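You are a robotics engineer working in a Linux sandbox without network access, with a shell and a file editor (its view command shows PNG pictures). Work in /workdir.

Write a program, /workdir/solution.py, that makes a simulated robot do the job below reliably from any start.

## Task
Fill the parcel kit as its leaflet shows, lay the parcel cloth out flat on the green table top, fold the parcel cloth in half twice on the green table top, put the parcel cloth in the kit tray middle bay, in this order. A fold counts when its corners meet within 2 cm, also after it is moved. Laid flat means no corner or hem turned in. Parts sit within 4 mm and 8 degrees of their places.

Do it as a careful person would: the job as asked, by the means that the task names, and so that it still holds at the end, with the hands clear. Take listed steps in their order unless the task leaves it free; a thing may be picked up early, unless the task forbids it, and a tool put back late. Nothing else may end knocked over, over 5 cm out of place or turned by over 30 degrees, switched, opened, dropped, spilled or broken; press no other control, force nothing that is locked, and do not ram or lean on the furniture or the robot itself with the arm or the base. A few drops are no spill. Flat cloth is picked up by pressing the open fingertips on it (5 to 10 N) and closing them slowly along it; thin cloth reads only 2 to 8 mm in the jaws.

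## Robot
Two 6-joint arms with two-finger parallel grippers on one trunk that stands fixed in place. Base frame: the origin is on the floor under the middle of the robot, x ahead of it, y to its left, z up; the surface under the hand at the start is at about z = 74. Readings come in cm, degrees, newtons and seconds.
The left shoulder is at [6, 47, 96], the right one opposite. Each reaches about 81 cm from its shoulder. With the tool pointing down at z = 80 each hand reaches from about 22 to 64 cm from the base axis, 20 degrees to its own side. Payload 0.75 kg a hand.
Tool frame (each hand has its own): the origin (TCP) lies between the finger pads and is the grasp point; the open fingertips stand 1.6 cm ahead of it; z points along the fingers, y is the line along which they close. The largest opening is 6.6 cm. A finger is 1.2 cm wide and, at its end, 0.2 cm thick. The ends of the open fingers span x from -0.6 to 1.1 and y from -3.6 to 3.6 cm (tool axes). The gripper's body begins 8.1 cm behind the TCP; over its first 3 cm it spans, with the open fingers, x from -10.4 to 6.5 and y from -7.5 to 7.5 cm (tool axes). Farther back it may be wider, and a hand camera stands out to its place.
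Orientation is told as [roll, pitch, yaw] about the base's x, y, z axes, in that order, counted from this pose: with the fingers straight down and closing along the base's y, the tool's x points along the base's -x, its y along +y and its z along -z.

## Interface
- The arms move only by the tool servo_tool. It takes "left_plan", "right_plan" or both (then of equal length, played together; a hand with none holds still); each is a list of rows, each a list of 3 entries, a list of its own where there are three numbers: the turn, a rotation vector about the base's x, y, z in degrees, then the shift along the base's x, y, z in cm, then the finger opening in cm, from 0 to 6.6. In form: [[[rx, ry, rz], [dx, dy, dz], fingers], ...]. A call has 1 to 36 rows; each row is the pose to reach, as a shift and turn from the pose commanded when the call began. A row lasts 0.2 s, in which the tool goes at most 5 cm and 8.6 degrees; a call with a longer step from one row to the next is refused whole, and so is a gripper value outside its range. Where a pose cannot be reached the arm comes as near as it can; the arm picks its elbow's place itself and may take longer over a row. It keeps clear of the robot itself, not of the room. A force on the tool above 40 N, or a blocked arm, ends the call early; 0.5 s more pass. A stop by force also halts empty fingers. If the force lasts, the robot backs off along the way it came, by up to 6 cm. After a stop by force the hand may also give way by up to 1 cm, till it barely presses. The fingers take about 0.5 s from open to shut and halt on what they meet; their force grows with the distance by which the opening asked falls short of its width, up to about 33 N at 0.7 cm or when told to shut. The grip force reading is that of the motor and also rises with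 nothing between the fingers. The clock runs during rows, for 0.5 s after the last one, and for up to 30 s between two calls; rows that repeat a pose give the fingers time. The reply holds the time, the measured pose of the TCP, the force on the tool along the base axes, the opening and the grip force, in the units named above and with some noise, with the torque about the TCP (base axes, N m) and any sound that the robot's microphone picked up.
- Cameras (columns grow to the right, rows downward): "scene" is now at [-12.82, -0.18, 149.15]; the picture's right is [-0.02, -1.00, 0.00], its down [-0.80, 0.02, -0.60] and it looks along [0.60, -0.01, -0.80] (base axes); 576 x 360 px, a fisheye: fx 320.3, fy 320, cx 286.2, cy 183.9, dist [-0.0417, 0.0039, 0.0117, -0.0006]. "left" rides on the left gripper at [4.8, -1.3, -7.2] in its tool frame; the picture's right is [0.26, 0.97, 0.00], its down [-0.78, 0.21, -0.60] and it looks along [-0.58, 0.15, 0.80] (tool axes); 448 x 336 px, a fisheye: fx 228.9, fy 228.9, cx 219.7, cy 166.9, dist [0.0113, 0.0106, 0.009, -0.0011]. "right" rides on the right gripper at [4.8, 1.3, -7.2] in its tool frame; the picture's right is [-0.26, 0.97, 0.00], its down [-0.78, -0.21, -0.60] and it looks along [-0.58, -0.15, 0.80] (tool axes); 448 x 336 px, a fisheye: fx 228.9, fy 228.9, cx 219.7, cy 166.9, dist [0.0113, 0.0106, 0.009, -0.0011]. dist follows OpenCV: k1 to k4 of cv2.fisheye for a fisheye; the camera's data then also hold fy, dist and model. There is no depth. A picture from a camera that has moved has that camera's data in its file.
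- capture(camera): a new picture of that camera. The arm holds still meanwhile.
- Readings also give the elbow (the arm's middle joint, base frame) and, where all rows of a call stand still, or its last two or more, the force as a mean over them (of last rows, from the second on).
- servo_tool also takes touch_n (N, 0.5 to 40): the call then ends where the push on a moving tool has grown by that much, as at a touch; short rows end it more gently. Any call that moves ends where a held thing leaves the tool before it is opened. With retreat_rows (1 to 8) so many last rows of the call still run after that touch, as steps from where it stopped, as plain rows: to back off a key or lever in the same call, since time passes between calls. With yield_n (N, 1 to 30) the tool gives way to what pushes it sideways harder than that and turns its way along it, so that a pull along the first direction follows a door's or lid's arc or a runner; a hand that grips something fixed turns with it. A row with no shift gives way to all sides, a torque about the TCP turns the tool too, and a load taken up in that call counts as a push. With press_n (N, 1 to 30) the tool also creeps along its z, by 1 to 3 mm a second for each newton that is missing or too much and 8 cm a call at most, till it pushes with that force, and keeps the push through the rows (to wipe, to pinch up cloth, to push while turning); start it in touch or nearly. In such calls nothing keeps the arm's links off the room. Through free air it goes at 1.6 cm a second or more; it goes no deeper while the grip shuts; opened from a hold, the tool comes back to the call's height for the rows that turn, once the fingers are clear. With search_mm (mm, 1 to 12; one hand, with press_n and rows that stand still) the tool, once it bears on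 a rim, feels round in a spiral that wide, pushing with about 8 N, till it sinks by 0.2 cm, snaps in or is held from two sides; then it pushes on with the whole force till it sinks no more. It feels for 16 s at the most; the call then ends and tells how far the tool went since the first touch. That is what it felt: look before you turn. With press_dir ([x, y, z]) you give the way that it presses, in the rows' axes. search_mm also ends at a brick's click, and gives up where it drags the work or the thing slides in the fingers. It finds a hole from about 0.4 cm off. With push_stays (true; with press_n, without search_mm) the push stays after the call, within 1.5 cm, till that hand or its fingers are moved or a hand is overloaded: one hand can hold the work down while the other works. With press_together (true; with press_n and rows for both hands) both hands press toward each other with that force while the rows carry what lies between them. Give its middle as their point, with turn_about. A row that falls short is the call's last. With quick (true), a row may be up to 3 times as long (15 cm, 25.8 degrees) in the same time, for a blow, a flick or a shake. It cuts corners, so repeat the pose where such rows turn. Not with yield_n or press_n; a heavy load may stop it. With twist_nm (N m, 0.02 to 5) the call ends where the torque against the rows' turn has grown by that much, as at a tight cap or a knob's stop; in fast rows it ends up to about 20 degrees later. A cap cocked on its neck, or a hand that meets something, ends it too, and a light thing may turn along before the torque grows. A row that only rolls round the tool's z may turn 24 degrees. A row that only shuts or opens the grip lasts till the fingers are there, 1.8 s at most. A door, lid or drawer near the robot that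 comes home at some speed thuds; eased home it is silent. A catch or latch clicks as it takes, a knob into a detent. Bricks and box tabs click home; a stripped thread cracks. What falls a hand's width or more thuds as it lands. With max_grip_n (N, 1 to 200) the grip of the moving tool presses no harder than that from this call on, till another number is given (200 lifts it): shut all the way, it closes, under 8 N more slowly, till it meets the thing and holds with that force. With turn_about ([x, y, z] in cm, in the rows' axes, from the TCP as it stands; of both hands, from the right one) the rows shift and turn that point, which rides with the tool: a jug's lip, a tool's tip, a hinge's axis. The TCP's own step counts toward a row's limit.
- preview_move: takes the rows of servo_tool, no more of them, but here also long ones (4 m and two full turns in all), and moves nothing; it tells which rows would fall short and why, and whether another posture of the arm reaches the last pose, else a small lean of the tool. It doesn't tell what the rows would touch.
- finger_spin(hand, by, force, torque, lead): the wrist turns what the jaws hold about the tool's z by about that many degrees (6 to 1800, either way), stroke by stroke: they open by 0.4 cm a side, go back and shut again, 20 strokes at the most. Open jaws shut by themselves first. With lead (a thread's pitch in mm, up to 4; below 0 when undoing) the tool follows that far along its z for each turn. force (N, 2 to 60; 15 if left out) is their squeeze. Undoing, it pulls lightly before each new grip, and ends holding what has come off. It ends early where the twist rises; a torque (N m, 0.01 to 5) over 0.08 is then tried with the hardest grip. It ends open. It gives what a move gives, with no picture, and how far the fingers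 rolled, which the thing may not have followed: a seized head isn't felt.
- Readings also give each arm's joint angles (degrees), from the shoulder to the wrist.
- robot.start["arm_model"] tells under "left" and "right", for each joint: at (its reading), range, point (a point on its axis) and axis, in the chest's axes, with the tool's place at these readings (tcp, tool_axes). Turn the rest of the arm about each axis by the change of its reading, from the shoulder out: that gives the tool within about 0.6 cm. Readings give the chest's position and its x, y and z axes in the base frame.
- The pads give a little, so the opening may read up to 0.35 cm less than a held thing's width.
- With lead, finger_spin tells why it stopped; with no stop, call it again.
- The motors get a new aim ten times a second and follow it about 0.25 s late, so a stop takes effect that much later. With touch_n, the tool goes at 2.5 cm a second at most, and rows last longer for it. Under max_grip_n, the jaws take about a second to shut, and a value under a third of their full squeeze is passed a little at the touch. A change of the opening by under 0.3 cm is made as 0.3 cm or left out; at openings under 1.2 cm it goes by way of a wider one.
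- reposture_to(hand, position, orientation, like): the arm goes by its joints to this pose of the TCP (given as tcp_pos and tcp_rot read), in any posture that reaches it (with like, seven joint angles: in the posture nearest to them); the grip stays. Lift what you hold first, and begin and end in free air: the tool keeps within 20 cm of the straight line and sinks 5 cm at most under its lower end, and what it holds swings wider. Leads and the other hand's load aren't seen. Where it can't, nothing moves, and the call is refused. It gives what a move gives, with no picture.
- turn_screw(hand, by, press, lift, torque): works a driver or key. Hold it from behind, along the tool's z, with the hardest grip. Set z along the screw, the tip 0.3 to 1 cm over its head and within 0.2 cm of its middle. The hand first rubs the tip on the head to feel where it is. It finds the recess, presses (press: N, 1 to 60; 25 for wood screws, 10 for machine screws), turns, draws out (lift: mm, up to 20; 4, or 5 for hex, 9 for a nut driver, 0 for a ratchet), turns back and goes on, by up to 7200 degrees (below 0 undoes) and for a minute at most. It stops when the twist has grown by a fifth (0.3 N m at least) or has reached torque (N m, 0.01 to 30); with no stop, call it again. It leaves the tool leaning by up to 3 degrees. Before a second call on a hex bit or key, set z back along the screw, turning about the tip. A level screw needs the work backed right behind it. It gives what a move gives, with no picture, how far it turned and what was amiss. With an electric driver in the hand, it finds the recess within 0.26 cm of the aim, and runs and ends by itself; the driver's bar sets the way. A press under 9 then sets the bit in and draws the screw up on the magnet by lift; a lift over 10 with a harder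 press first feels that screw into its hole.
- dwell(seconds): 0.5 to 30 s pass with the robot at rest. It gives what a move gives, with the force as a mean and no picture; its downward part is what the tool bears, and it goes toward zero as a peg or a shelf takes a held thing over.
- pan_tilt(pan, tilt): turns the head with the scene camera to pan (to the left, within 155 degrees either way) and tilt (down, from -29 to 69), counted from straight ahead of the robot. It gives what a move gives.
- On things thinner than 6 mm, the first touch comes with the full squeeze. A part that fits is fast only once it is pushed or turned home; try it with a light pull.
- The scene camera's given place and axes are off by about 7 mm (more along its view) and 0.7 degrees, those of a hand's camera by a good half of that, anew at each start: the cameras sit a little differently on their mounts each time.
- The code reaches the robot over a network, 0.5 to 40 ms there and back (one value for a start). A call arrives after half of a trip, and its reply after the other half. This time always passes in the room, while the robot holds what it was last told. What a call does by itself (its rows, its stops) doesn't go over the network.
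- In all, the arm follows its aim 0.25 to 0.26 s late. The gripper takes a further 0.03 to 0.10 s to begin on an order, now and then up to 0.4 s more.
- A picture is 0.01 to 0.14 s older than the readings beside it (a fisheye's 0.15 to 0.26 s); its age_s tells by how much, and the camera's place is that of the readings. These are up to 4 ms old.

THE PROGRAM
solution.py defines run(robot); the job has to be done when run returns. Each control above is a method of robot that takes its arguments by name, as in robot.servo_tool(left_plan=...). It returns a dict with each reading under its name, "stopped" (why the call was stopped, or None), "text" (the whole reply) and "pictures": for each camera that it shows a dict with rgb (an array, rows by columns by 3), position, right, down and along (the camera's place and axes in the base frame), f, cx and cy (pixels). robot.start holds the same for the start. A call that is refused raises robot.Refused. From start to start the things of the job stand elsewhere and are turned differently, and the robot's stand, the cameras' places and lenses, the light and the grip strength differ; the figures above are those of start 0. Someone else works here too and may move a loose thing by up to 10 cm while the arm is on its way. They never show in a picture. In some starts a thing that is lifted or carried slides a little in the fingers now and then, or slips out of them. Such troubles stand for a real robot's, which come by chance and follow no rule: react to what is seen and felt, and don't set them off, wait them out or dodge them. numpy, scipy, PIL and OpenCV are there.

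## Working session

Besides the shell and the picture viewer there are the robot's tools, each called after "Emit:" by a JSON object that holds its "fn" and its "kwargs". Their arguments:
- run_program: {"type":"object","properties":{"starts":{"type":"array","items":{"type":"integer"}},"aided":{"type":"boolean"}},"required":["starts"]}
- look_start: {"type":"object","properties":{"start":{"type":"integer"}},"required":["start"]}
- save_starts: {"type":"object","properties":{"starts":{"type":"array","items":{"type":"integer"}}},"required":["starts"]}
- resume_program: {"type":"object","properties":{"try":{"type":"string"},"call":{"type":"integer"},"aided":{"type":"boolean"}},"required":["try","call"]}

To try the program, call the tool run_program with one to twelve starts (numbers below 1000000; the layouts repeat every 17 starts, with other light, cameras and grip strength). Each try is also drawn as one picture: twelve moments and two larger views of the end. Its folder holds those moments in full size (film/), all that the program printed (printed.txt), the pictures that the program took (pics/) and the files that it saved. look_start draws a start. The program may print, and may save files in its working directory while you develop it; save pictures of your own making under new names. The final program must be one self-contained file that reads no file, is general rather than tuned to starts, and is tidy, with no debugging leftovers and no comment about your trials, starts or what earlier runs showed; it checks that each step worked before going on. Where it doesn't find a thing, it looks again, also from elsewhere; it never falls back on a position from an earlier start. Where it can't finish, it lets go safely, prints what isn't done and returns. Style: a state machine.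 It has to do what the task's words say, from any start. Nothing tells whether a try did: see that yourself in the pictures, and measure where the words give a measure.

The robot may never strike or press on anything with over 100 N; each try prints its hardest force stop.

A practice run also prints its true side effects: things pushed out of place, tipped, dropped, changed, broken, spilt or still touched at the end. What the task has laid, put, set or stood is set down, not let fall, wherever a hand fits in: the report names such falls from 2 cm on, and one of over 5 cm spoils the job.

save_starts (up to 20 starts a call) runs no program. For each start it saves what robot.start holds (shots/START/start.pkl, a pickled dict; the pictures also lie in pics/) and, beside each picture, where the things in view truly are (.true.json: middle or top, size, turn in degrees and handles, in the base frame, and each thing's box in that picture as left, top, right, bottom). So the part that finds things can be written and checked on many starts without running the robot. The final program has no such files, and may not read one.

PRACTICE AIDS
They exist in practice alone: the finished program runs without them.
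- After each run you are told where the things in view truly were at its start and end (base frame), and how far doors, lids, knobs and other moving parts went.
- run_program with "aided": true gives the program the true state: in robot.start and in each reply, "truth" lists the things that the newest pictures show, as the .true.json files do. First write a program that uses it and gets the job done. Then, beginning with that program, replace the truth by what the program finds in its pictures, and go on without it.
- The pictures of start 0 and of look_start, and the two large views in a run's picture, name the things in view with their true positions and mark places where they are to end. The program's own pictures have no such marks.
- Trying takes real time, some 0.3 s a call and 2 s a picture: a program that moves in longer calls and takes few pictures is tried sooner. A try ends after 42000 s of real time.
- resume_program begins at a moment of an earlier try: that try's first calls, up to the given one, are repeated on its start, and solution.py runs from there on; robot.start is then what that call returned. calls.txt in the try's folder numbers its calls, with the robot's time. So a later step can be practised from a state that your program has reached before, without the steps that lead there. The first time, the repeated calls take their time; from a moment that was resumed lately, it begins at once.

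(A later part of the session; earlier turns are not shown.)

```bash
cd /workdir; cat src/h_cloth.py
```

```text
# ---------------------------------------------------------------- laying out, folding and stowing the cloth

class Cloth:
    """Spreads the cloth by its corners, folds it twice, and lays it in the tray.

    It is folded from far to near, then from right to left, so its four corners end at the near left.
    """

    SIZES = ((SHORT, LONG), (LONG, SHORT / 2), (LONG / 2, SHORT / 2))
    DUTIES = ("the cloth is not laid flat", "its first fold is not made", "its second fold is not made",
              "it is not in the middle bay")

    def __init__(self, rig, finder):
        self.rig, self.finder = rig, finder
        self.hands = Hands(rig, finder.cloth)
        self.outline = self.expected = self.tail = self.pinched = self.closed = None
        self.spans, self.remedies, self.areas = [], [], []
        self.rounds = self.diagonal = self.pats = self.folds = self.slides = self.stage = 0

    @property
    def board(self):
        """Where the leaflet begins, behind the place for the cloth."""
        return apply(self.finder.leaflet.T, [[0, -LEAFLET.WIDTH / 2, 0], [0, 8, 0]])[:, 0].min()

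    @property
    def wall(self):
        """Where the tray begins, to the right of the place for the cloth."""
        return apply(self.finder.tray.T, TRAY.pieces()[0])[:, 1].max()

    @property
    def place(self):
        """Where the middle of the flat cloth is to lie."""
        front = self.finder.front
        near = np.clip(front + 0.45 * (self.board - front - SHORT), front + 0.4, max(23, front + 3))
        return on_table((near + SHORT / 2, max(9.3, self.wall + 26)))

    # ------------------------------------------------------------ looking

    def picture(self, arm=None):
        view = self.rig.picture(arm)
        for thing in (self.finder.leaflet, self.finder.tray):
            for piece in thing.shape.pieces():
                view.hide(apply(thing.T, piece), 2)
        dbg.view(self, view)  # DBG
        return view

    def seen(self, *views):
        return Outline(views, self.finder.front, right=min(-48, self.finder.tray.T[1, 3] - 14))

    def expect(self, middle, one, other):
        """Notes a rectangle as the place where the cloth should now be."""
        shares = mesh(*[np.linspace(-0.54, 0.54, 7)] * 2)
        points = (middle + shares[np.abs(shares).max(1) > 0.5] @ (one, other))[:, :2]
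        self.expected = np.maximum(points, (self.finder.front + 0.8, -np.inf))

    def look(self):
        """Looks at the cloth from both sides, and again wherever its border was hidden."""
        rig, finder = self.rig, self.finder
        points, self.expected = self.expected, None
        for arm in rig.arms:
            arm.grip = OPEN
        if points is None:
            rig.park(*rig.arms)
            finder.overview()
            points = self.seen(self.picture()).rim[::10]
        middle, views = points.mean(0), []
        wanted = {arm: points[np.sign(arm.shoulder[1]) * (points - middle)[:, 1] > -3] for arm in rig.arms}
        for distance in (36, 30, 38):
            goals = {arm: rig.viewpoint(arm, on_table((own.min(0) + own.max(0)) / 2), distance,
                                        pitches=(-15, -30, -45, 0), points=on_table(own)) for arm, own in wanted.items()}
            goals = {arm: T for arm, T in goals.items() if T is not None}
            crowded = len(goals) == 2 and apart(*(arm.balls(T, OPEN) for arm, T in goals.items())) < 4
            for group in [{arm: T} for arm, T in goals.items()] if crowded else [goals]:
                rig.go_all(({rig.other(arm): rig.other(arm).park for arm in group} if crowded else {}) | group)
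                views += [self.picture(arm) for arm in group]
            scene = self.picture()
            self.outline = self.seen(scene, *views)
            hidden = self.outline.rim[~self.outline.sure]
            if len(hidden) < 12:
                break
            hidden = hidden[norm(hidden - hidden[len(hidden) // 2]) < 15]
            wanted = {min(rig.arms, key=lambda arm: norm(arm.shoulder[:2] - hidden.mean(0))): hidden}
        finder.cloth.shape, finder.cloth.T = Heap(self.outline.chart, self.outline.mask), np.eye(4)
        dbg.outline(self, [scene] + views)  # DBG

    def approach(self, grabs, poses):
        """Brings the hands over their pinches, makes sure that the cloth still lies as it did, and gives their views."""
        self.hands.hover({arm: shifted(T, -grabs[arm].draw) for arm, T in poses.items()},
                         {arm: grab.opening for arm, grab in grabs.items()})
        views = {arm: self.picture(arm) for arm in grabs}
        inner = on_table(self.outline.chart.xy[cv2.erode(np.uint8(self.outline.mask), np.ones((7, 7))) > 0], 0.15)
        gone = Outline.STEP ** 2 * max((view.sees(inner) & (sample(view.covered(), view.pixel(inner)) < 0.2)).sum()
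                                       for view in views.values())
        log('gone', gone)  # DBG
        if gone > 15:
            raise Retry("the cloth has been moved")
        return views

    def locate(self, ear, reach, views):
        """Moves an ear's tip to where the first view that shows them has its outermost edges meet, if that is within reach."""
        for view in views:
            try:
                now = Outline([view], self.finder.front, ear.tip)
            except Retry:
                continue
            rim = (on_table(now.rim) - ear.tip) @ ear.axes.T
            near = rim[now.sure & (norm(rim - rim[rim.sum(1).argmin()]) < 4.5)]
            if len(near) > 20 and np.ptp(near, axis=0).min() > 1.5:
                tip = np.percentile(near, 10, axis=0)
                log('locate', view.arm and view.arm.name, ear.tip[:2], tip, len(near), norm(near - tip).min(), (ear.tip + tip @ ear.axes)[:2])  # DBG
                if norm(tip) < reach and norm(near - tip).min() < 1.8:
                    ear.tip = ear.tip + tip @ ear.axes
                    return tip @ ear.axes
        log('locate: not found', ear.tip[:2])  # DBG
        return np.zeros(3)

    def inspect(self):
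        """Tells the step that the cloth is ready for."""
        self.look()
        leeway = np.clip((len(self.remedies) - 4) / 8, 0, 1)
        margins = ((1.3, 1.3 + 0.7 * leeway, 1.2 + 0.4 * leeway, 0.9 + leeway), (2.4, 3.5, 2.5), (2.8, 3.5, 2.5))
        if not (self.folds or self.pats > 1 or self.outline.fault(self.SIZES[0], *margins[0][:3], 2.4)) and self.curls():
            dbg.verdict(self, 'PAT')  # DBG
            return "pat"
        fault = self.outline.fault(self.SIZES[self.folds], *margins[self.folds])
        fault = dbg.verdict(self, fault)  # DBG
        if not fault:
            self.stage = self.folds + 1
            return ("fold", "fold over", "stow")[self.folds]
        print(f"the cloth is not {'folded well' if self.folds else 'flat'} yet: {fault}")
        self.pats = self.folds = self.slides = self.stage = 0
        self.remedies.append(self.remedy())
        return self.remedies[-1]

    def remedy(self):
        """The next step towards a flat cloth: its diagonals are pulled for as long as that gains something."""
        self.areas.append(self.outline.area / LONG / SHORT)
        if not self.remedies:
            return "draw out"
        pulls = len(list(itertools.takewhile(lambda step: step == "pull", self.remedies[::-1])))
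        gaining = pulls < 4 or pulls < 7 and self.areas[-1] > max(self.areas[-4:-2], default=0) + 0.02
        log('frame', self.outline.frame(), self.areas[-1])  # DBG
        return "pull" if gaining and self.areas[-1] > 0.45 and self.outline.frame()[0] < 10 else "spread"

    # ------------------------------------------------------------ spreading

    def draw_out(self):
        """Drags the heap's near lobes apart and towards the robot, which bares the corners that lie in them."""
        hands, points = self.hands, self.outline.chart.xy[self.outline.mask]
        for kind, near, aside in itertools.product((Grab, Touch), (max(29, self.finder.front + 9), 34), (0, -4)):
            ends = on_table((near, max(5 + aside, self.wall + 24))) + np.outer((1, -1), 17 * Y)
            grabs = {}
            for arm, outward, end in zip(self.rig.arms, (150, -127), ends):
                reach = points @ turn(2, outward)[:2, 0]
                start = on_table(points[reach > reach.max() - 3].mean(0))
                way = start + np.array([(0, 0, 0), (0.15, 0.35, 0), (0.35, 0.7, 0), (0.65, 0.92, 0), (1, 1, 0)]) * (end - start)
                grabs[arm] = kind.skid(way, heading(way - arm.shoulder) + 90, 1.8, 30)
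            cost, plan = hands.plan(grabs)
            log('draw way', [g.point[:2] for g in grabs.values()], ends[:, :2].tolist(), cost)  # DBG
            if plan:
                self.approach(grabs, plan[0])
                hands.drag(plan, 7)
                self.expect(ends.mean(0) + 11 * X, 28 * X, 38 * Y)
                return "inspect"
        return "spread"

    def taut(self, indices, scores, middle, axes, inset):
        """The ways of two fingertips that stand so far inside opposite corners, and draw them to their places."""
        outline, starts, ends = self.outline, [], []
        for k in (self.diagonal, self.diagonal + 2):
            back = inset + 1.2 * (scores[k] < 0.2)
            starts.append(outline.foothold(indices[k] + (-1) ** k * int(back / outline.STEP), inset))
            back = np.sqrt(max(norm(starts[-1][:2] - outline.rim[indices[k]]) ** 2 - inset ** 2, inset ** 2))
            ends.append(middle + (((-1, -1), (1, -1), (1, 1), (-1, 1))[k]
                                  * (np.array((LONG, SHORT)) * 0.518 - (back, inset))) @ axes)
        shares, (first, last) = np.linspace(0, 1, 4), ((a - b) / 2 for a, b in (starts, ends))
        halves = (turn(2, shares * wrap(heading(last) - heading(first))) @ unit(first)
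                  * np.linspace(norm(first), norm(last), 4)[:, None])
        middles = np.linspace(np.mean(starts, 0), np.mean(ends, 0), 4)
        return sorted((middles + halves, middles - halves), key=lambda way: -way[:, 1].sum())

    def pull(self):
        """Presses the fingertips on two opposite corners, and draws the diagonal between them taut."""
        hands, (_, indices, scores) = self.hands, self.outline.frame()
        tips = on_table(self.outline.rim[indices])
        yaw = heading((-1, 1, 1, -1) @ tips)
        axes = turn(2, yaw + np.clip(wrap(90 - yaw, 180), -40, 40)).T[:2]
        self.diagonal = {"draw out": 0, "pull": 1 - self.diagonal}.get(self.remedies[-2], norm(tips[:2] - tips[2:]).argmin())
        for inset, aside in itertools.product((1.6, 2.6, 3.6), (0, -2.5, 2.5)):
            ways = self.taut(indices, scores, self.place + aside * Y, axes, inset)
            grabs = {arm: Touch.skid(way, np.full(4, heading(way.mean(0) - arm.shoulder) + 90), 0, 15)
                     for arm, way in zip(self.rig.arms, ways)}
            cost, plan = hands.plan(grabs)
            log('pull way', self.diagonal, inset, aside, [way[[0, -1], :2].tolist() for way in ways], cost, plan and [list(plan[k].values()) for k in (0, -1)])  # DBG
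            if plan:
                self.approach(grabs, plan[0])
                hands.drag(plan, 6)
                dbg.status('pulled')  # DBG
                self.tail = None
                self.expect(self.place + aside * Y, LONG * axes[0], SHORT * axes[1])
                return "inspect"
        self.remedies.append("spread")
        return "spread"

    def curls(self):
        """The blunt corners of the nearly flat cloth: where each ends, and the direction that leads inward from it."""
        quad = self.outline.quad()
        return [(corner + chamfer * inward, inward) for corner, chamfer, inward
                in zip(quad, self.outline.chamfers(quad), bisectors(quad)) if chamfer > 0.6 + 0.2 * self.pats]

    def pat(self):
        """Pats each blunt corner down from the inside outward, which uncurls its tip."""
        hands, quad = self.hands, self.outline.quad()
        for end, inward in self.curls():
            for kind, arm in itertools.product((Grab, Touch), sorted(self.rig.arms, key=lambda arm: norm(arm.shoulder - end))):
                grab = kind.skid(end + np.outer((3.2, -0.3), inward), np.full(2, heading(inward)), 0, 30)
                cost, plan = hands.plan({arm: grab})
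                log('pat way', arm.name, kind.__name__, end[:2], cost, plan and [p[arm] for p in plan])  # DBG
                if plan:
                    self.approach({arm: grab}, plan[0])
                    dbg.status('before pat')  # DBG
                    hands.pat(arm, plan[0][arm], shifted(plan[0][arm], -3.5 * inward), 5)
                    dbg.status('patted')  # DBG
                    break
        self.pats += 1
        self.expect(quad.mean(0), quad[1] - quad[0], quad[3] - quad[0])
        return "inspect"

    def pairs(self):
        """Pairs of corners, the most promising first: those that look most like the ends of a long hem."""
        found, last = [], np.array(self.spans[-2:])
        short = 0.25 if self.spans and last[-1] < 32.5 else 1.0 if len(last) == 2 and (abs(last - 36) < 4).all() else 0.6
        for a, b in itertools.combinations(self.outline.corners()[:7], 2):
            share, angle = self.outline.between(a.point, b.point), abs(wrap(a.inward - b.inward))
            adjacent, long = expit(28 * (0.39 - share)), expit(60 * share - 0.06 * angle - 10)
            value = 0.1 + adjacent * (long + short * (1 - long))
            for corner in (a, b):
                value *= np.interp(corner.score, (0, 0.1, 0.2, 0.4, 0.55), (0.3, 0.45, 0.7, 1.1, 1.25))
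                if self.tail is not None and (corner.point - self.outline.middle) @ self.tail > 4:
                    value *= 1.25
            if self.tail is not None and last[-1] >= 40:
                value *= 1 if sum(norm(self.pinched - corner.point).min() < 8 for corner in (a, b)) == 1 else 0.1
            if 17 < norm(b.point - a.point) < LONG + 2.5:
                found.append((value, a, b))
        return sorted(found, key=lambda entry: -entry[0])

    @staticmethod
    def corner_grab(corner):
        return Grab(corner.point + 2.3 * turn(2, corner.inward)[:, 0], corner.inward + 90, 4.4,
                    slack=30 if corner.score > 0.2 else 45)

    def lift_plan(self, corners):
        """The grabs that bring two corners up side by side, and to which side the cloth will trail from them."""
        left, right = self.rig.arms
        grabs = {arm: self.corner_grab(corner) for arm, corner in corners.items()}
        line, middle = grabs[left].point - grabs[right].point, (grabs[left].point + grabs[right].point) / 2
        body = sum(c.score * turn(2, c.inward)[:, 0] for c in corners.values()) + 0.02 * (self.outline.middle - middle)
        sense, swivel = np.sign(np.cross(body, line)[2]), wrap(90 - heading(line))
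        shares = np.array([0, 0.33, 0.66, 1])
        centres = middle + shares[:, None] * (on_table((36, 6)) - middle) + (7 + 25 * shares[:, None]) * Z
        for arm, side in ((left, 1), (right, -1)):
< truncated lines 262-366 >
...se Retry("no hand reaches the cloth")

    def put_down(self):
        """After a mishap: lowers what the hands still hold onto the middle of the table, and frees them."""
        rig, hands = self.rig, self.hands
        arms, self.expected = hands.holding, None
        for arm in rig.arms:
            if arm not in arms:
                rig.fingers({arm: max(arm.width, 3.0)})
                rig.rise(arm)
        if len(arms) == 1:
            rig.park(rig.other(arms[0]))
        tips = np.array([apply(arm.tcp, PAD) for arm in arms])
        if arms and (tips[:, 2].max() > TABLE + 4 or tips[:, 1].max() < self.wall):
            middle, height = tips.mean(0), tips[:, 2].max() - TABLE
            offsets = (tips - middle) * (1, 1, 0)
            offsets *= 15 / max(15, norm(offsets[0]))
            lifts = [on_table(middle, 36), on_table((38, 2), 36)] * int(middle[1] < self.wall + 5)
            for x, y in ((29, 6), (33, 9), (27, 0), (36, 3)):
                way = np.array((lifts or [on_table((42, y), min(height, 36))])
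                               + [on_table((x + 7, y), min(height, 36) / 2 + 1), on_table((x, y), 1)])
                plan = hands.onward({arm: way + offset for arm, offset in zip(arms, offsets)})
                if plan:
                    hands.carry(plan)
                    break
            self.tail = None
        if arms:
            hands.release(arms)

    # ------------------------------------------------------------ folding

    def crease_grabs(self, ends, way, lift):
        """The grabs that lift the cloth by the crease between its ends, and take the crease's middle along a way."""
        ends = ends + np.outer((0.3, -0.35), np.cross(unit(ends[0] - ends[1]), Z))
        across, grabs = unit(ends[0] - ends[1]), {}
        swivel, half = wrap(90 - heading(across)), norm(ends[0] - ends[1]) / 2 - 2.6
        for arm, sense in zip(self.rig.arms, (1, -1)):
            grab = grabs[arm] = Grab(ends.mean(0) + sense * half * across, heading(across) + 90, 4.5)
            middle = ends.mean(0) + lift * Z
            grab.stops = np.vstack([middle + sense * half * across, (middle + way[0]) / 2 + sense * half * turn(2, swivel / 2) @ across,
                                    way + sense * half * Y])
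            grab.spins, grab.force = swivel * np.r_[0, 0.5, np.ones(len(way))], 6.5
        return grabs

    def fold(self):
        """Pinches the cloth at both ends of the crease, lifts it so that it hangs double, and lays it down trailing."""
        hands, quad, hang = self.hands, self.outline.quad(), SHORT / 2 - 2.2
        middles = (quad + np.roll(quad, -1, 0)) / 2
        ends = max((middles[::2], middles[1::2]), key=lambda ends: norm(ends[0] - ends[1]))
        for x, y in itertools.product((0, 1.5, -1.5), (13.5, 11.5)):
            tips = on_table((max(29.5, self.finder.front + 6.5) + x, y))
            grabs = self.crease_grabs(ends[np.argsort(-ends[:, 1])], grazing(tips, hang, tips[0] - 20.5), hang + 5.5)
            cost, plan = hands.plan(grabs)
            log('fold way', ends[:, :2].round(1).tolist(), tips[:2], cost)  # DBG
            if plan:
                break
        else:
            print("the hands do not reach the crease")
            self.remedies.append("pull" if self.remedies[-2:] != ["pull"] * 2 else "spread")
            return self.remedies[-1]
        self.approach(grabs, plan[0])
        dbg.status('before fold')  # DBG
        hands.take(grabs, plan[0])
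        dbg.quick(self, 'f-taken')  # DBG
        self.finder.cloth.T = self.tail = None
        hands.carry(plan[1:4], 2.0)
        self.rig.call("dwell", seconds=0.5)
        dbg.quick(self, 'f-hanging')  # DBG
        hands.carry(plan[4:6], 1.5)
        dbg.quick(self, 'f-grazed')  # DBG
        hands.carry(plan[6:], 1.5)
        dbg.quick(self, 'f-landed')  # DBG
        hands.loosen(grabs, 3.0, 0.1 * Z, 2.5 * (X + Z))
        dbg.quick(self, 'f-released')  # DBG
        self.expect(tips + SHORT / 4 * X, SHORT / 2 * X, LONG * Y)
        self.folds = 1
        return "inspect"

    def fold_over(self):
        """Lifts the strip's right end with both hands, draws its left end near, and turns the one over onto the other."""
        rig, hands, quad = self.rig, self.hands, self.outline.quad()
        start, end = (row[np.argsort(row[:, 0])] for row in np.split(quad[np.argsort(quad[:, 1])], 2))
        along = unit(end[1] - start[1])
        across = np.cross(along, Z)
        ears = {rig.left: Ear(start[0], along, across), rig.right: Ear(start[1], along, -across)}
        grabs = {rig.left: Shove(ears[rig.left], (-0.6, 2.2), 4.4, 2 * PLY, (0.29, OPEN)),
                 rig.right: Shove(ears[rig.right], (-0.6, 1.4), 4.4, 2 * PLY)}
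        arc = np.array([(-22.5, 22), (-18.5, 19), (-9, 13), (-3, 5.5), (0, 1.5)]) @ (along, Z)
        for y in max(5, self.wall + 24.5) + np.array([0, 1.5, -1.5]):
            move = (y - start[0, 1] - 3.8) * along
            way = np.vstack([3 * along + 6 * Z, move + arc])
            for grab in grabs.values():
                grab.stops, grab.spins = grab.point + grab.draw + way, np.zeros(len(way))
            cost, plan = hands.plan(grabs)
            log('fold over way', start[:, :2].round(1).tolist(), y, cost, plan and list(plan[0].values()))  # DBG
            if plan:
                break
        else:
            print("the hands do not reach the end of the folded cloth")
            self.folds = 0
            return "spread"
        views = self.approach(grabs, plan[0])
        poses = {arm: shifted(T, self.locate(ears[arm], 2.5, [views[arm]])) for arm, T in plan[0].items()}
        dbg.quick(self, 'before')  # DBG
        hands.take(grabs, poses)
        dbg.quick(self, 'taken', rig.left)  # DBG
        self.finder.cloth.T = None
        pads = {arm: on_table(apply(arm.tcp, PAD)) for arm in grabs}
        tail = Ear(start[0] + move + 6 * along, -along, across)
        length = (pads[rig.left] - ears[rig.left].tip) @ along

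        def onto_tail(stops):
            shift = tail.tip - ears[rig.left].tip + 0.15 * across - 2 * length * along
            return hands.onward({arm: pad + shift + stops for arm, pad in pads.items()})

        hands.carry(hands.onward({arm: pad + way[:2] for arm, pad in pads.items()}) or plan[1:3], 2.2)
        self.locate(tail, 7, (self.picture(arm) for arm in (None, rig.left)))
        dbg.quick(self, 'drawn', None, tail.tip); log('ear', length, pads[rig.left] - ears[rig.left].tip)  # DBG
        hands.carry(onto_tail(arc[1:-1] + 0.5 * along) or plan[3:-1], 2.2)
        self.locate(tail, 4, [self.picture(rig.left)])
        dbg.quick(self, 'aim', None, tail.tip)  # DBG
        hands.carry(onto_tail(np.outer((3, 1.5), Z)) or plan[-1:], 1.0)
        self.expect(tail.tip - LONG / 4 * along + SHORT / 4 * across, LONG / 2 * along, SHORT / 2 * across)
        self.folds, self.closed = 2, -along
        hands.loosen(grabs, 2.4, 1.2 * along, along + 3 * Z)
        dbg.quick(self, 'folded', rig.left)  # DBG
        rig.slide(rig.right, shifted(rig.right.tcp, 4 * Z - 14 * Y))
        for margin in (norm(start[1] - start[0]) - 1.9, 1.9):
            shove = Shove(Ear(tail.tip + 4 * PLY * Z, -along, across), (-0.35, margin), OPEN, -0.23)
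            plan = hands.onward({rig.left: [shove]})
            log('wipe', margin, plan and list(plan[0].values()))  # DBG
            if plan:
                hands.wipe(rig.left, shove, plan[0][rig.left])
                dbg.quick(self, 'wiped')  # DBG
        return "inspect"

    # ------------------------------------------------------------ stowing

    def packet(self):
        """The packet's corners, the middle of its closed edge, and the direction in which that edge faces."""
        quad = self.outline.quad()
        middles = (quad + np.roll(quad, -1, 0)) / 2
        k = (unit(middles - quad.mean(0)) @ self.closed).argmax()
        self.closed = unit(middles[k] - middles[k - 2])
        return quad, middles[k], self.closed

    def bay(self):
        """The middle of the tray on the table, and the direction along its bays towards the robot."""
        T = self.finder.tray.T
        return on_table(pos(T)), -np.sign(T[0, 0]) * T[:3, 0]

    def lane(self, quad, goal, swivel):
        """The places of the packet's middle, and its turns, on a smooth way to the goal between tray and leaflet."""
        tray, leaflet, middle = self.finder.tray, self.finder.leaflet, quad.mean(0)
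        rim = np.vstack(np.linspace(quad, np.roll(quad, 1, 0), 9)) - middle
        gate = (apply(tray.T, TRAY.half) + apply(leaflet.T, -LEAFLET.WIDTH / 2 * Y)) / 2
        marks = np.array([middle, *[gate, on_table((goal[0], self.wall))] * int(middle[1] > self.wall), goal])
        arcs = np.r_[0, np.cumsum(norm(np.diff(marks[:, :2], axis=0)))]
        shares = np.linspace(0, 1, 3 + 2 * int(arcs[-1] / 8))
        way = np.array([*(np.interp(shares * arcs[-1], arcs, marks[:, k]) for k in (0, 1)), swivel * shares]).T

        def misfit(inner):
            way[1:-1] = inner.reshape(-1, 3)
            swept, steps = apply(pose(on_table(way, 1), turn(2, way[:, 2])), rim), np.diff(way, axis=0) * (1, 1, 0.2)
            gaps = np.minimum(box_distance(apply(inv(tray.T), swept)[..., :2], TRAY.half[:2]), leaflet.distance(swept))
            return np.r_[0.4 * steps.ravel(), np.diff(steps, axis=0).ravel(), np.maximum(3.5 - gaps, 0).ravel()]

        misfit(least_squares(misfit, way[1:-1].flatten(), max_nfev=30).x)
        gap = 3.5 - misfit(way[1:-1].copy())[6 * len(way) - 9:].max()  # DBG
        dbg.V['gap'] = gap  # DBG
        return on_table(way[::2]), way[::2, 2]

    def slide(self):
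        """Slides the packet round the tray to behind its far wall, turning its closed edge towards the middle bay."""
        hands, arm = self.hands, self.rig.right
        (quad, edge, closed), (centre, inward) = self.packet(), self.bay()
        middle, swivel = quad.mean(0), wrap(heading(inward) - heading(closed))
        goal = centre - (16.4 + norm(edge - middle)) * inward
        way, spins = self.lane(quad, goal, swivel)
        grab = Grab.skid(way + turn(2, spins) @ (2.2 * np.cross(Z, closed)), heading(closed) + 90 + spins, 6.0)
        cost, plan = hands.plan({arm: grab})
        log('slide way', middle[:2], swivel, 'gap', dbg.V['gap'], np.c_[way[:, :2], spins].round(0).tolist(), cost)  # DBG
        if not plan:
            raise Retry("the right hand cannot slide the packet")
        self.approach({arm: grab}, plan[0])
        dbg.quick(self, 'before slide')  # DBG
        hands.drag(plan, 7)
        dbg.quick(self, 'slid')  # DBG
        self.closed, self.slides = inward, self.slides + 1
        self.expect(goal, LONG / 2 * inward, SHORT / 2 * np.cross(Z, inward))
        return "inspect"

    def stow(self):
        """Pinches the packet's closed edge, and tows it over the far wall into the middle bay."""
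        rig, hands, finder, arm = self.rig, self.hands, self.finder, self.rig.right
        finder.follow(finder.tray, rig.picture())
        (quad, edge, closed), (centre, inward) = self.packet(), self.bay()
        side, swivel = np.cross(Z, inward), wrap(heading(inward) - heading(closed))
        beyond, aside = (centre - edge) @ inward, (quad.mean(0) - centre) @ side
        log('packet', beyond, aside, swivel)  # DBG
        if abs(beyond - 17.4) > 2.2 + self.slides / 4 or max(abs(aside), abs(swivel) / 7) > 1 + self.slides / 2:
            return "slide"
        depth = 4.1
        grab = Shove(Ear(edge, -closed, np.cross(Z, closed)), (-0.9, 0), depth + 0.9, 4 * PLY)
        way = np.array([(-13, 9), (-7, 10.5), (-1, 9.5), (4, 5), (11.15 - depth, 1.8)]) @ (inward, Z)
        grab.stops = np.vstack([grab.point + grab.draw + 1.5 * inward + 6 * Z, centre + way])
        grab.spins = swivel * np.r_[0, np.ones(len(way))]
        cost, plan = hands.plan({arm: grab})
        log('stow way', edge[:2], cost, plan and [plan[0][arm], plan[-1][arm]])  # DBG
        if not plan:
            raise Retry("the right hand cannot tow the packet into the tray")
        self.approach({arm: grab}, plan[0])
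        dbg.quick(self, 's-before')  # DBG
        hands.take({arm: grab}, plan[0])
        dbg.quick(self, 's-taken', arm)  # DBG
        finder.cloth.T = None
        hands.carry(plan[1:3], 1.5)
        dbg.scene(self, 's-raised')  # DBG
        hands.carry(plan[3:5], 1.5)
        dbg.scene(self, 's-half')  # DBG
        hands.carry(plan[5:], 1.5)
        dbg.quick(self, 's-landed', arm)  # DBG
        hands.loosen([arm], 3.0, 1.2 * inward + 0.3 * Z, 3.5 * Z)
        dbg.quick(self, 's-opened')  # DBG
        return "square"

    def square(self):
        """Smooths the packet towards its hems, and nudges them against the bay's far wall."""
        hands, arm, (centre, inward) = self.hands, self.rig.right, self.bay()
        top, side = centre + (3 + TRAY.FLOOR + 4 * PLY) * Z, np.cross(inward, Z)
        for place in np.array([(1.8, 1.5), (-2.6, 3.5), (-7, 5.2)]) @ (inward, side):
            if not dbg.V.get('wipes'): break  # DBG
            shove = Shove(Ear(top + place, inward, side), (0, 0), OPEN, -0.23)
            plan = hands.onward({arm: [shove]})
            log('bay wipe', plan and list(plan[0].values()))  # DBG
            if plan:
                hands.wipe(arm, shove, plan[0][arm])
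                dbg.quick(self, 'b-wiped')  # DBG
        for way in ([(-4.6, 3), (-8.2, 3)], [(-8.2, 2.5), (-8.2, 5.1)]):
            grab = Grab.skid(top + np.array(way) @ (inward, side), np.full(2, heading(inward)), 1.5, 15)
            plan = hands.onward({arm: [grab, *grab.stops]})
            log('jog', plan and [p[arm] for p in plan])  # DBG
            if plan:
                self.rig.glide({arm: [shifted(plan[0][arm], 3.5 * Z)]}, 1.5, openings={arm: grab.opening})
                hands.drag(plan, 6)
                dbg.quick(self, 'b-jogged', arm)  # DBG
        return "check"

    def check(self):
        """Looks whether the packet lies in the middle bay, inside its walls."""
        rig, tray = self.rig, self.finder.tray
        floor = apply(tray.T, mesh(np.linspace(-7, 7, 15), np.linspace(-5, 5, 11), [TRAY.FLOOR + 1]))
        walls = apply(tray.T, TRAY.lines[np.abs(TRAY.lines[:, 1]) < 10, :3])
        rig.right.grip = OPEN
        goal = rig.viewpoint(rig.right, pos(tray.T), 28, pitches=(-30, -15, -45, 0), points=walls)
        if goal is not None:
            rig.go(rig.right, goal)
        view = rig.picture(rig.right)
        filled, covered = ((sample(view.share("cloth", "white", "tinted"), view.pixel(points)) > 0.5)[view.sees(points)]
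                           for points in (floor, walls))
        log('check', filled.sum(), len(filled), covered.sum(), len(covered)); dbg.view(self, view, 'check'); dbg.quick(self, 'stowed')  # DBG
        if filled.sum() < 0.4 * len(filled) + 1:
            raise Retry("the packet is not in the middle bay")
        self.stage = len(self.DUTIES)
        return "finish"
```

```bash
cd /workdir; sed -n 258,370p src/h_cloth.py
```

```text
        sense, swivel = np.sign(np.cross(body, line)[2]), wrap(90 - heading(line))
        shares = np.array([0, 0.33, 0.66, 1])
        centres = middle + shares[:, None] * (on_table((36, 6)) - middle) + (7 + 25 * shares[:, None]) * Z
        for arm, side in ((left, 1), (right, -1)):
            spin = np.clip(wrap(90 - 90 * sense - 45 * side * sense - corners[arm].inward - swivel), -50, 50)
            grabs[arm].stops = [*(centres + side * 0.46 * turn(2, shares * swivel) @ line),
                                on_table((35 - 12 * sense, 9 + 18 * side), 1)]
            grabs[arm].spins = np.r_[shares, 1] * (swivel + spin)
        return grabs, sense

    def choose(self):
        """The best pair of corners that the hands can take: grabs, plan and side; None if there is none."""
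        left, right = self.rig.arms
        pairs, ease, options = self.pairs(), {}, []
        least = 0.18 if norm(self.outline.middle - on_table((36, 5))) > 13 else 0
        for value, a, b in pairs:
            for corners in ({left: a, right: b}, {left: b, right: a}):
                for key in corners.items():
                    if key not in ease:
                        ease[key] = self.hands.ease(key[0], self.corner_grab(key[1]))
                if unit(corners[left].point - corners[right].point)[1] > -0.45 and value > least * pairs[0][0]:
                    options.append((sum(ease[key] for key in corners.items()) / 6 - np.log(value), corners))
        for cost, corners in sorted(options, key=lambda entry: entry[0])[:6]:
            if np.isfinite(cost):
                grabs, sense = self.lift_plan(corners)
                effort, plan = self.hands.plan(grabs)
                log('pair', cost, effort, sense, [(a.name, c.point[:2], c.inward, c.score) for a, c in corners.items()])  # DBG
                if plan:
                    return grabs, plan, sense
        return None

    def hang(self, tips):
        """How far the cloth hangs down between the hands."""
        view, drops = self.picture(), np.arange(45, 15, -0.5)
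        points = np.linspace(*tips, 15)[:, None] - drops[:, None] * Z
        covered = (sample(view.covered(), view.pixel(points)) * view.sees(points)).mean(0) > 0.25
        log('hang', drops[covered.argmax()], covered.any())  # DBG
        return np.clip(drops[covered.argmax()] - 1 if covered.any() else SHORT - 3, 24, LONG - 3)

    def spread(self):
        """Lifts two corners, stretches the cloth between them and lays it down trailing."""
        hands = self.hands
        self.rounds += 1
        choice = self.choose()
        if not choice or self.rounds % 8 == 0:
            return "fetch"
        grabs, plan, sense = choice
        self.approach(grabs, plan[0])
        hands.take(grabs, plan[0])
        self.finder.cloth.T = None
        hands.carry(plan[1:-1], 2.5)
        self.lay_out(hands.stretch(plan[-2]), sense)
        return "inspect"

    def lay_out(self, span, sense):
        """Lays down the cloth that hangs between the hands, trailing from them along x with this sense."""
        rig, hands, front = self.rig, self.hands, self.finder.front
        sides = dict(zip(rig.arms, (Y, -Y)))
        length = SHORT - 3 if span < 40 else 23.0
        if span <= 32.5:
            hands.carry(hands.onward({arm: [on_table((35, 4), 44) + span / 2 * side] for arm, side in sides.items()}), 2.5)
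            length = self.hang([apply(arm.tcp, PAD) for arm in rig.arms])
        depth = min(length + 3, SHORT)
        least = front + (1.3 if front < 20 else 2.5)
        near = np.clip(self.board - SHORT - 4.4, least, max(23, least)) + (SHORT - depth) / 2
        drag = np.clip(self.board - 0.5 - near - depth if sense > 0 else near - 17.8, 2.0, 5)
        for smoothing, back, aside in itertools.product((True, False), (0, 1.5, 3.5), (0, -2.5, 3)):
            middle = on_table((near + depth / 2, max(9.3 if span > 32.5 else 6, self.wall + 8 + span / 2) + aside))
            end = middle - sense * (depth / 2 - 3 - back) * X
            way = trailing(end, sense * X, length, drag, length + 3 - depth)
            way = way if smoothing else np.vstack([way, end + 0.8 * Z])
            landings = {arm: Grab(end + span / 2 * side, upright_yaw(arm.tcp) + 90, 4.6, slack=30)
                        for arm, side in sides.items() if smoothing}
            plan = hands.onward({arm: [*(way + span / 2 * side), *([landings[arm]] if smoothing else [])]
                                 for arm, side in sides.items()})
            if plan:
                break
        log('lay', span, sense, near, length, smoothing, back, aside, plan and list(plan[-1].values()))  # DBG
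        if landings:
            hands.lay(landings, plan)
        else:
            hands.carry(plan)
            hands.release(rig.arms)
        self.tail, self.pinched = sense * X, end + np.outer((0.5, -0.5), span * Y)
        self.spans.append(span)
        self.expect(middle, X * depth, Y * max(span + 6, 34))

    def fetch(self):
        """Brings the cloth within reach of both hands, or shakes it up, by taking it with one."""
        hands, options = self.hands, []
        middle, shake = self.outline.middle, self.rounds % 8 == 0
        for corner, arm in itertools.product(self.outline.corners()[:7], self.rig.arms):
            grab = self.corner_grab(corner)
            lead = unit(on_table((36, 3)) - middle)
            end = on_table((36, 3), 1) + 9 * lead
            grab.stops = [grab.point + 6 * Z, *([on_table((33, 3 - 8 * arm.sign), 44)] * shake), end + 6 * Z, end]
            grab.spins = np.zeros(len(grab.stops))
            options.append((hands.ease(arm, grab) / 3 - 3 * unit(corner.point - middle) @ lead - corner.score, arm, grab))
        for _, arm, grab in sorted(options, key=lambda entry: entry[0])[:6]:
            plan = hands.plan({arm: grab})[1]
            if plan:
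                log('fetch', arm.name, grab.point, grab.stops[-1])  # DBG
                self.approach({arm: grab}, plan[0])
                hands.take({arm: grab}, plan[0])
                self.finder.cloth.T = self.tail = None
                hands.carry(plan[1:], 2.5)
                hands.release([arm])
                return "inspect"
        raise Retry("no hand reaches the cloth")

    def put_down(self):
        """After a mishap: lowers what the hands still hold onto the middle of the table, and frees them."""
        rig, hands = self.rig, self.hands
```

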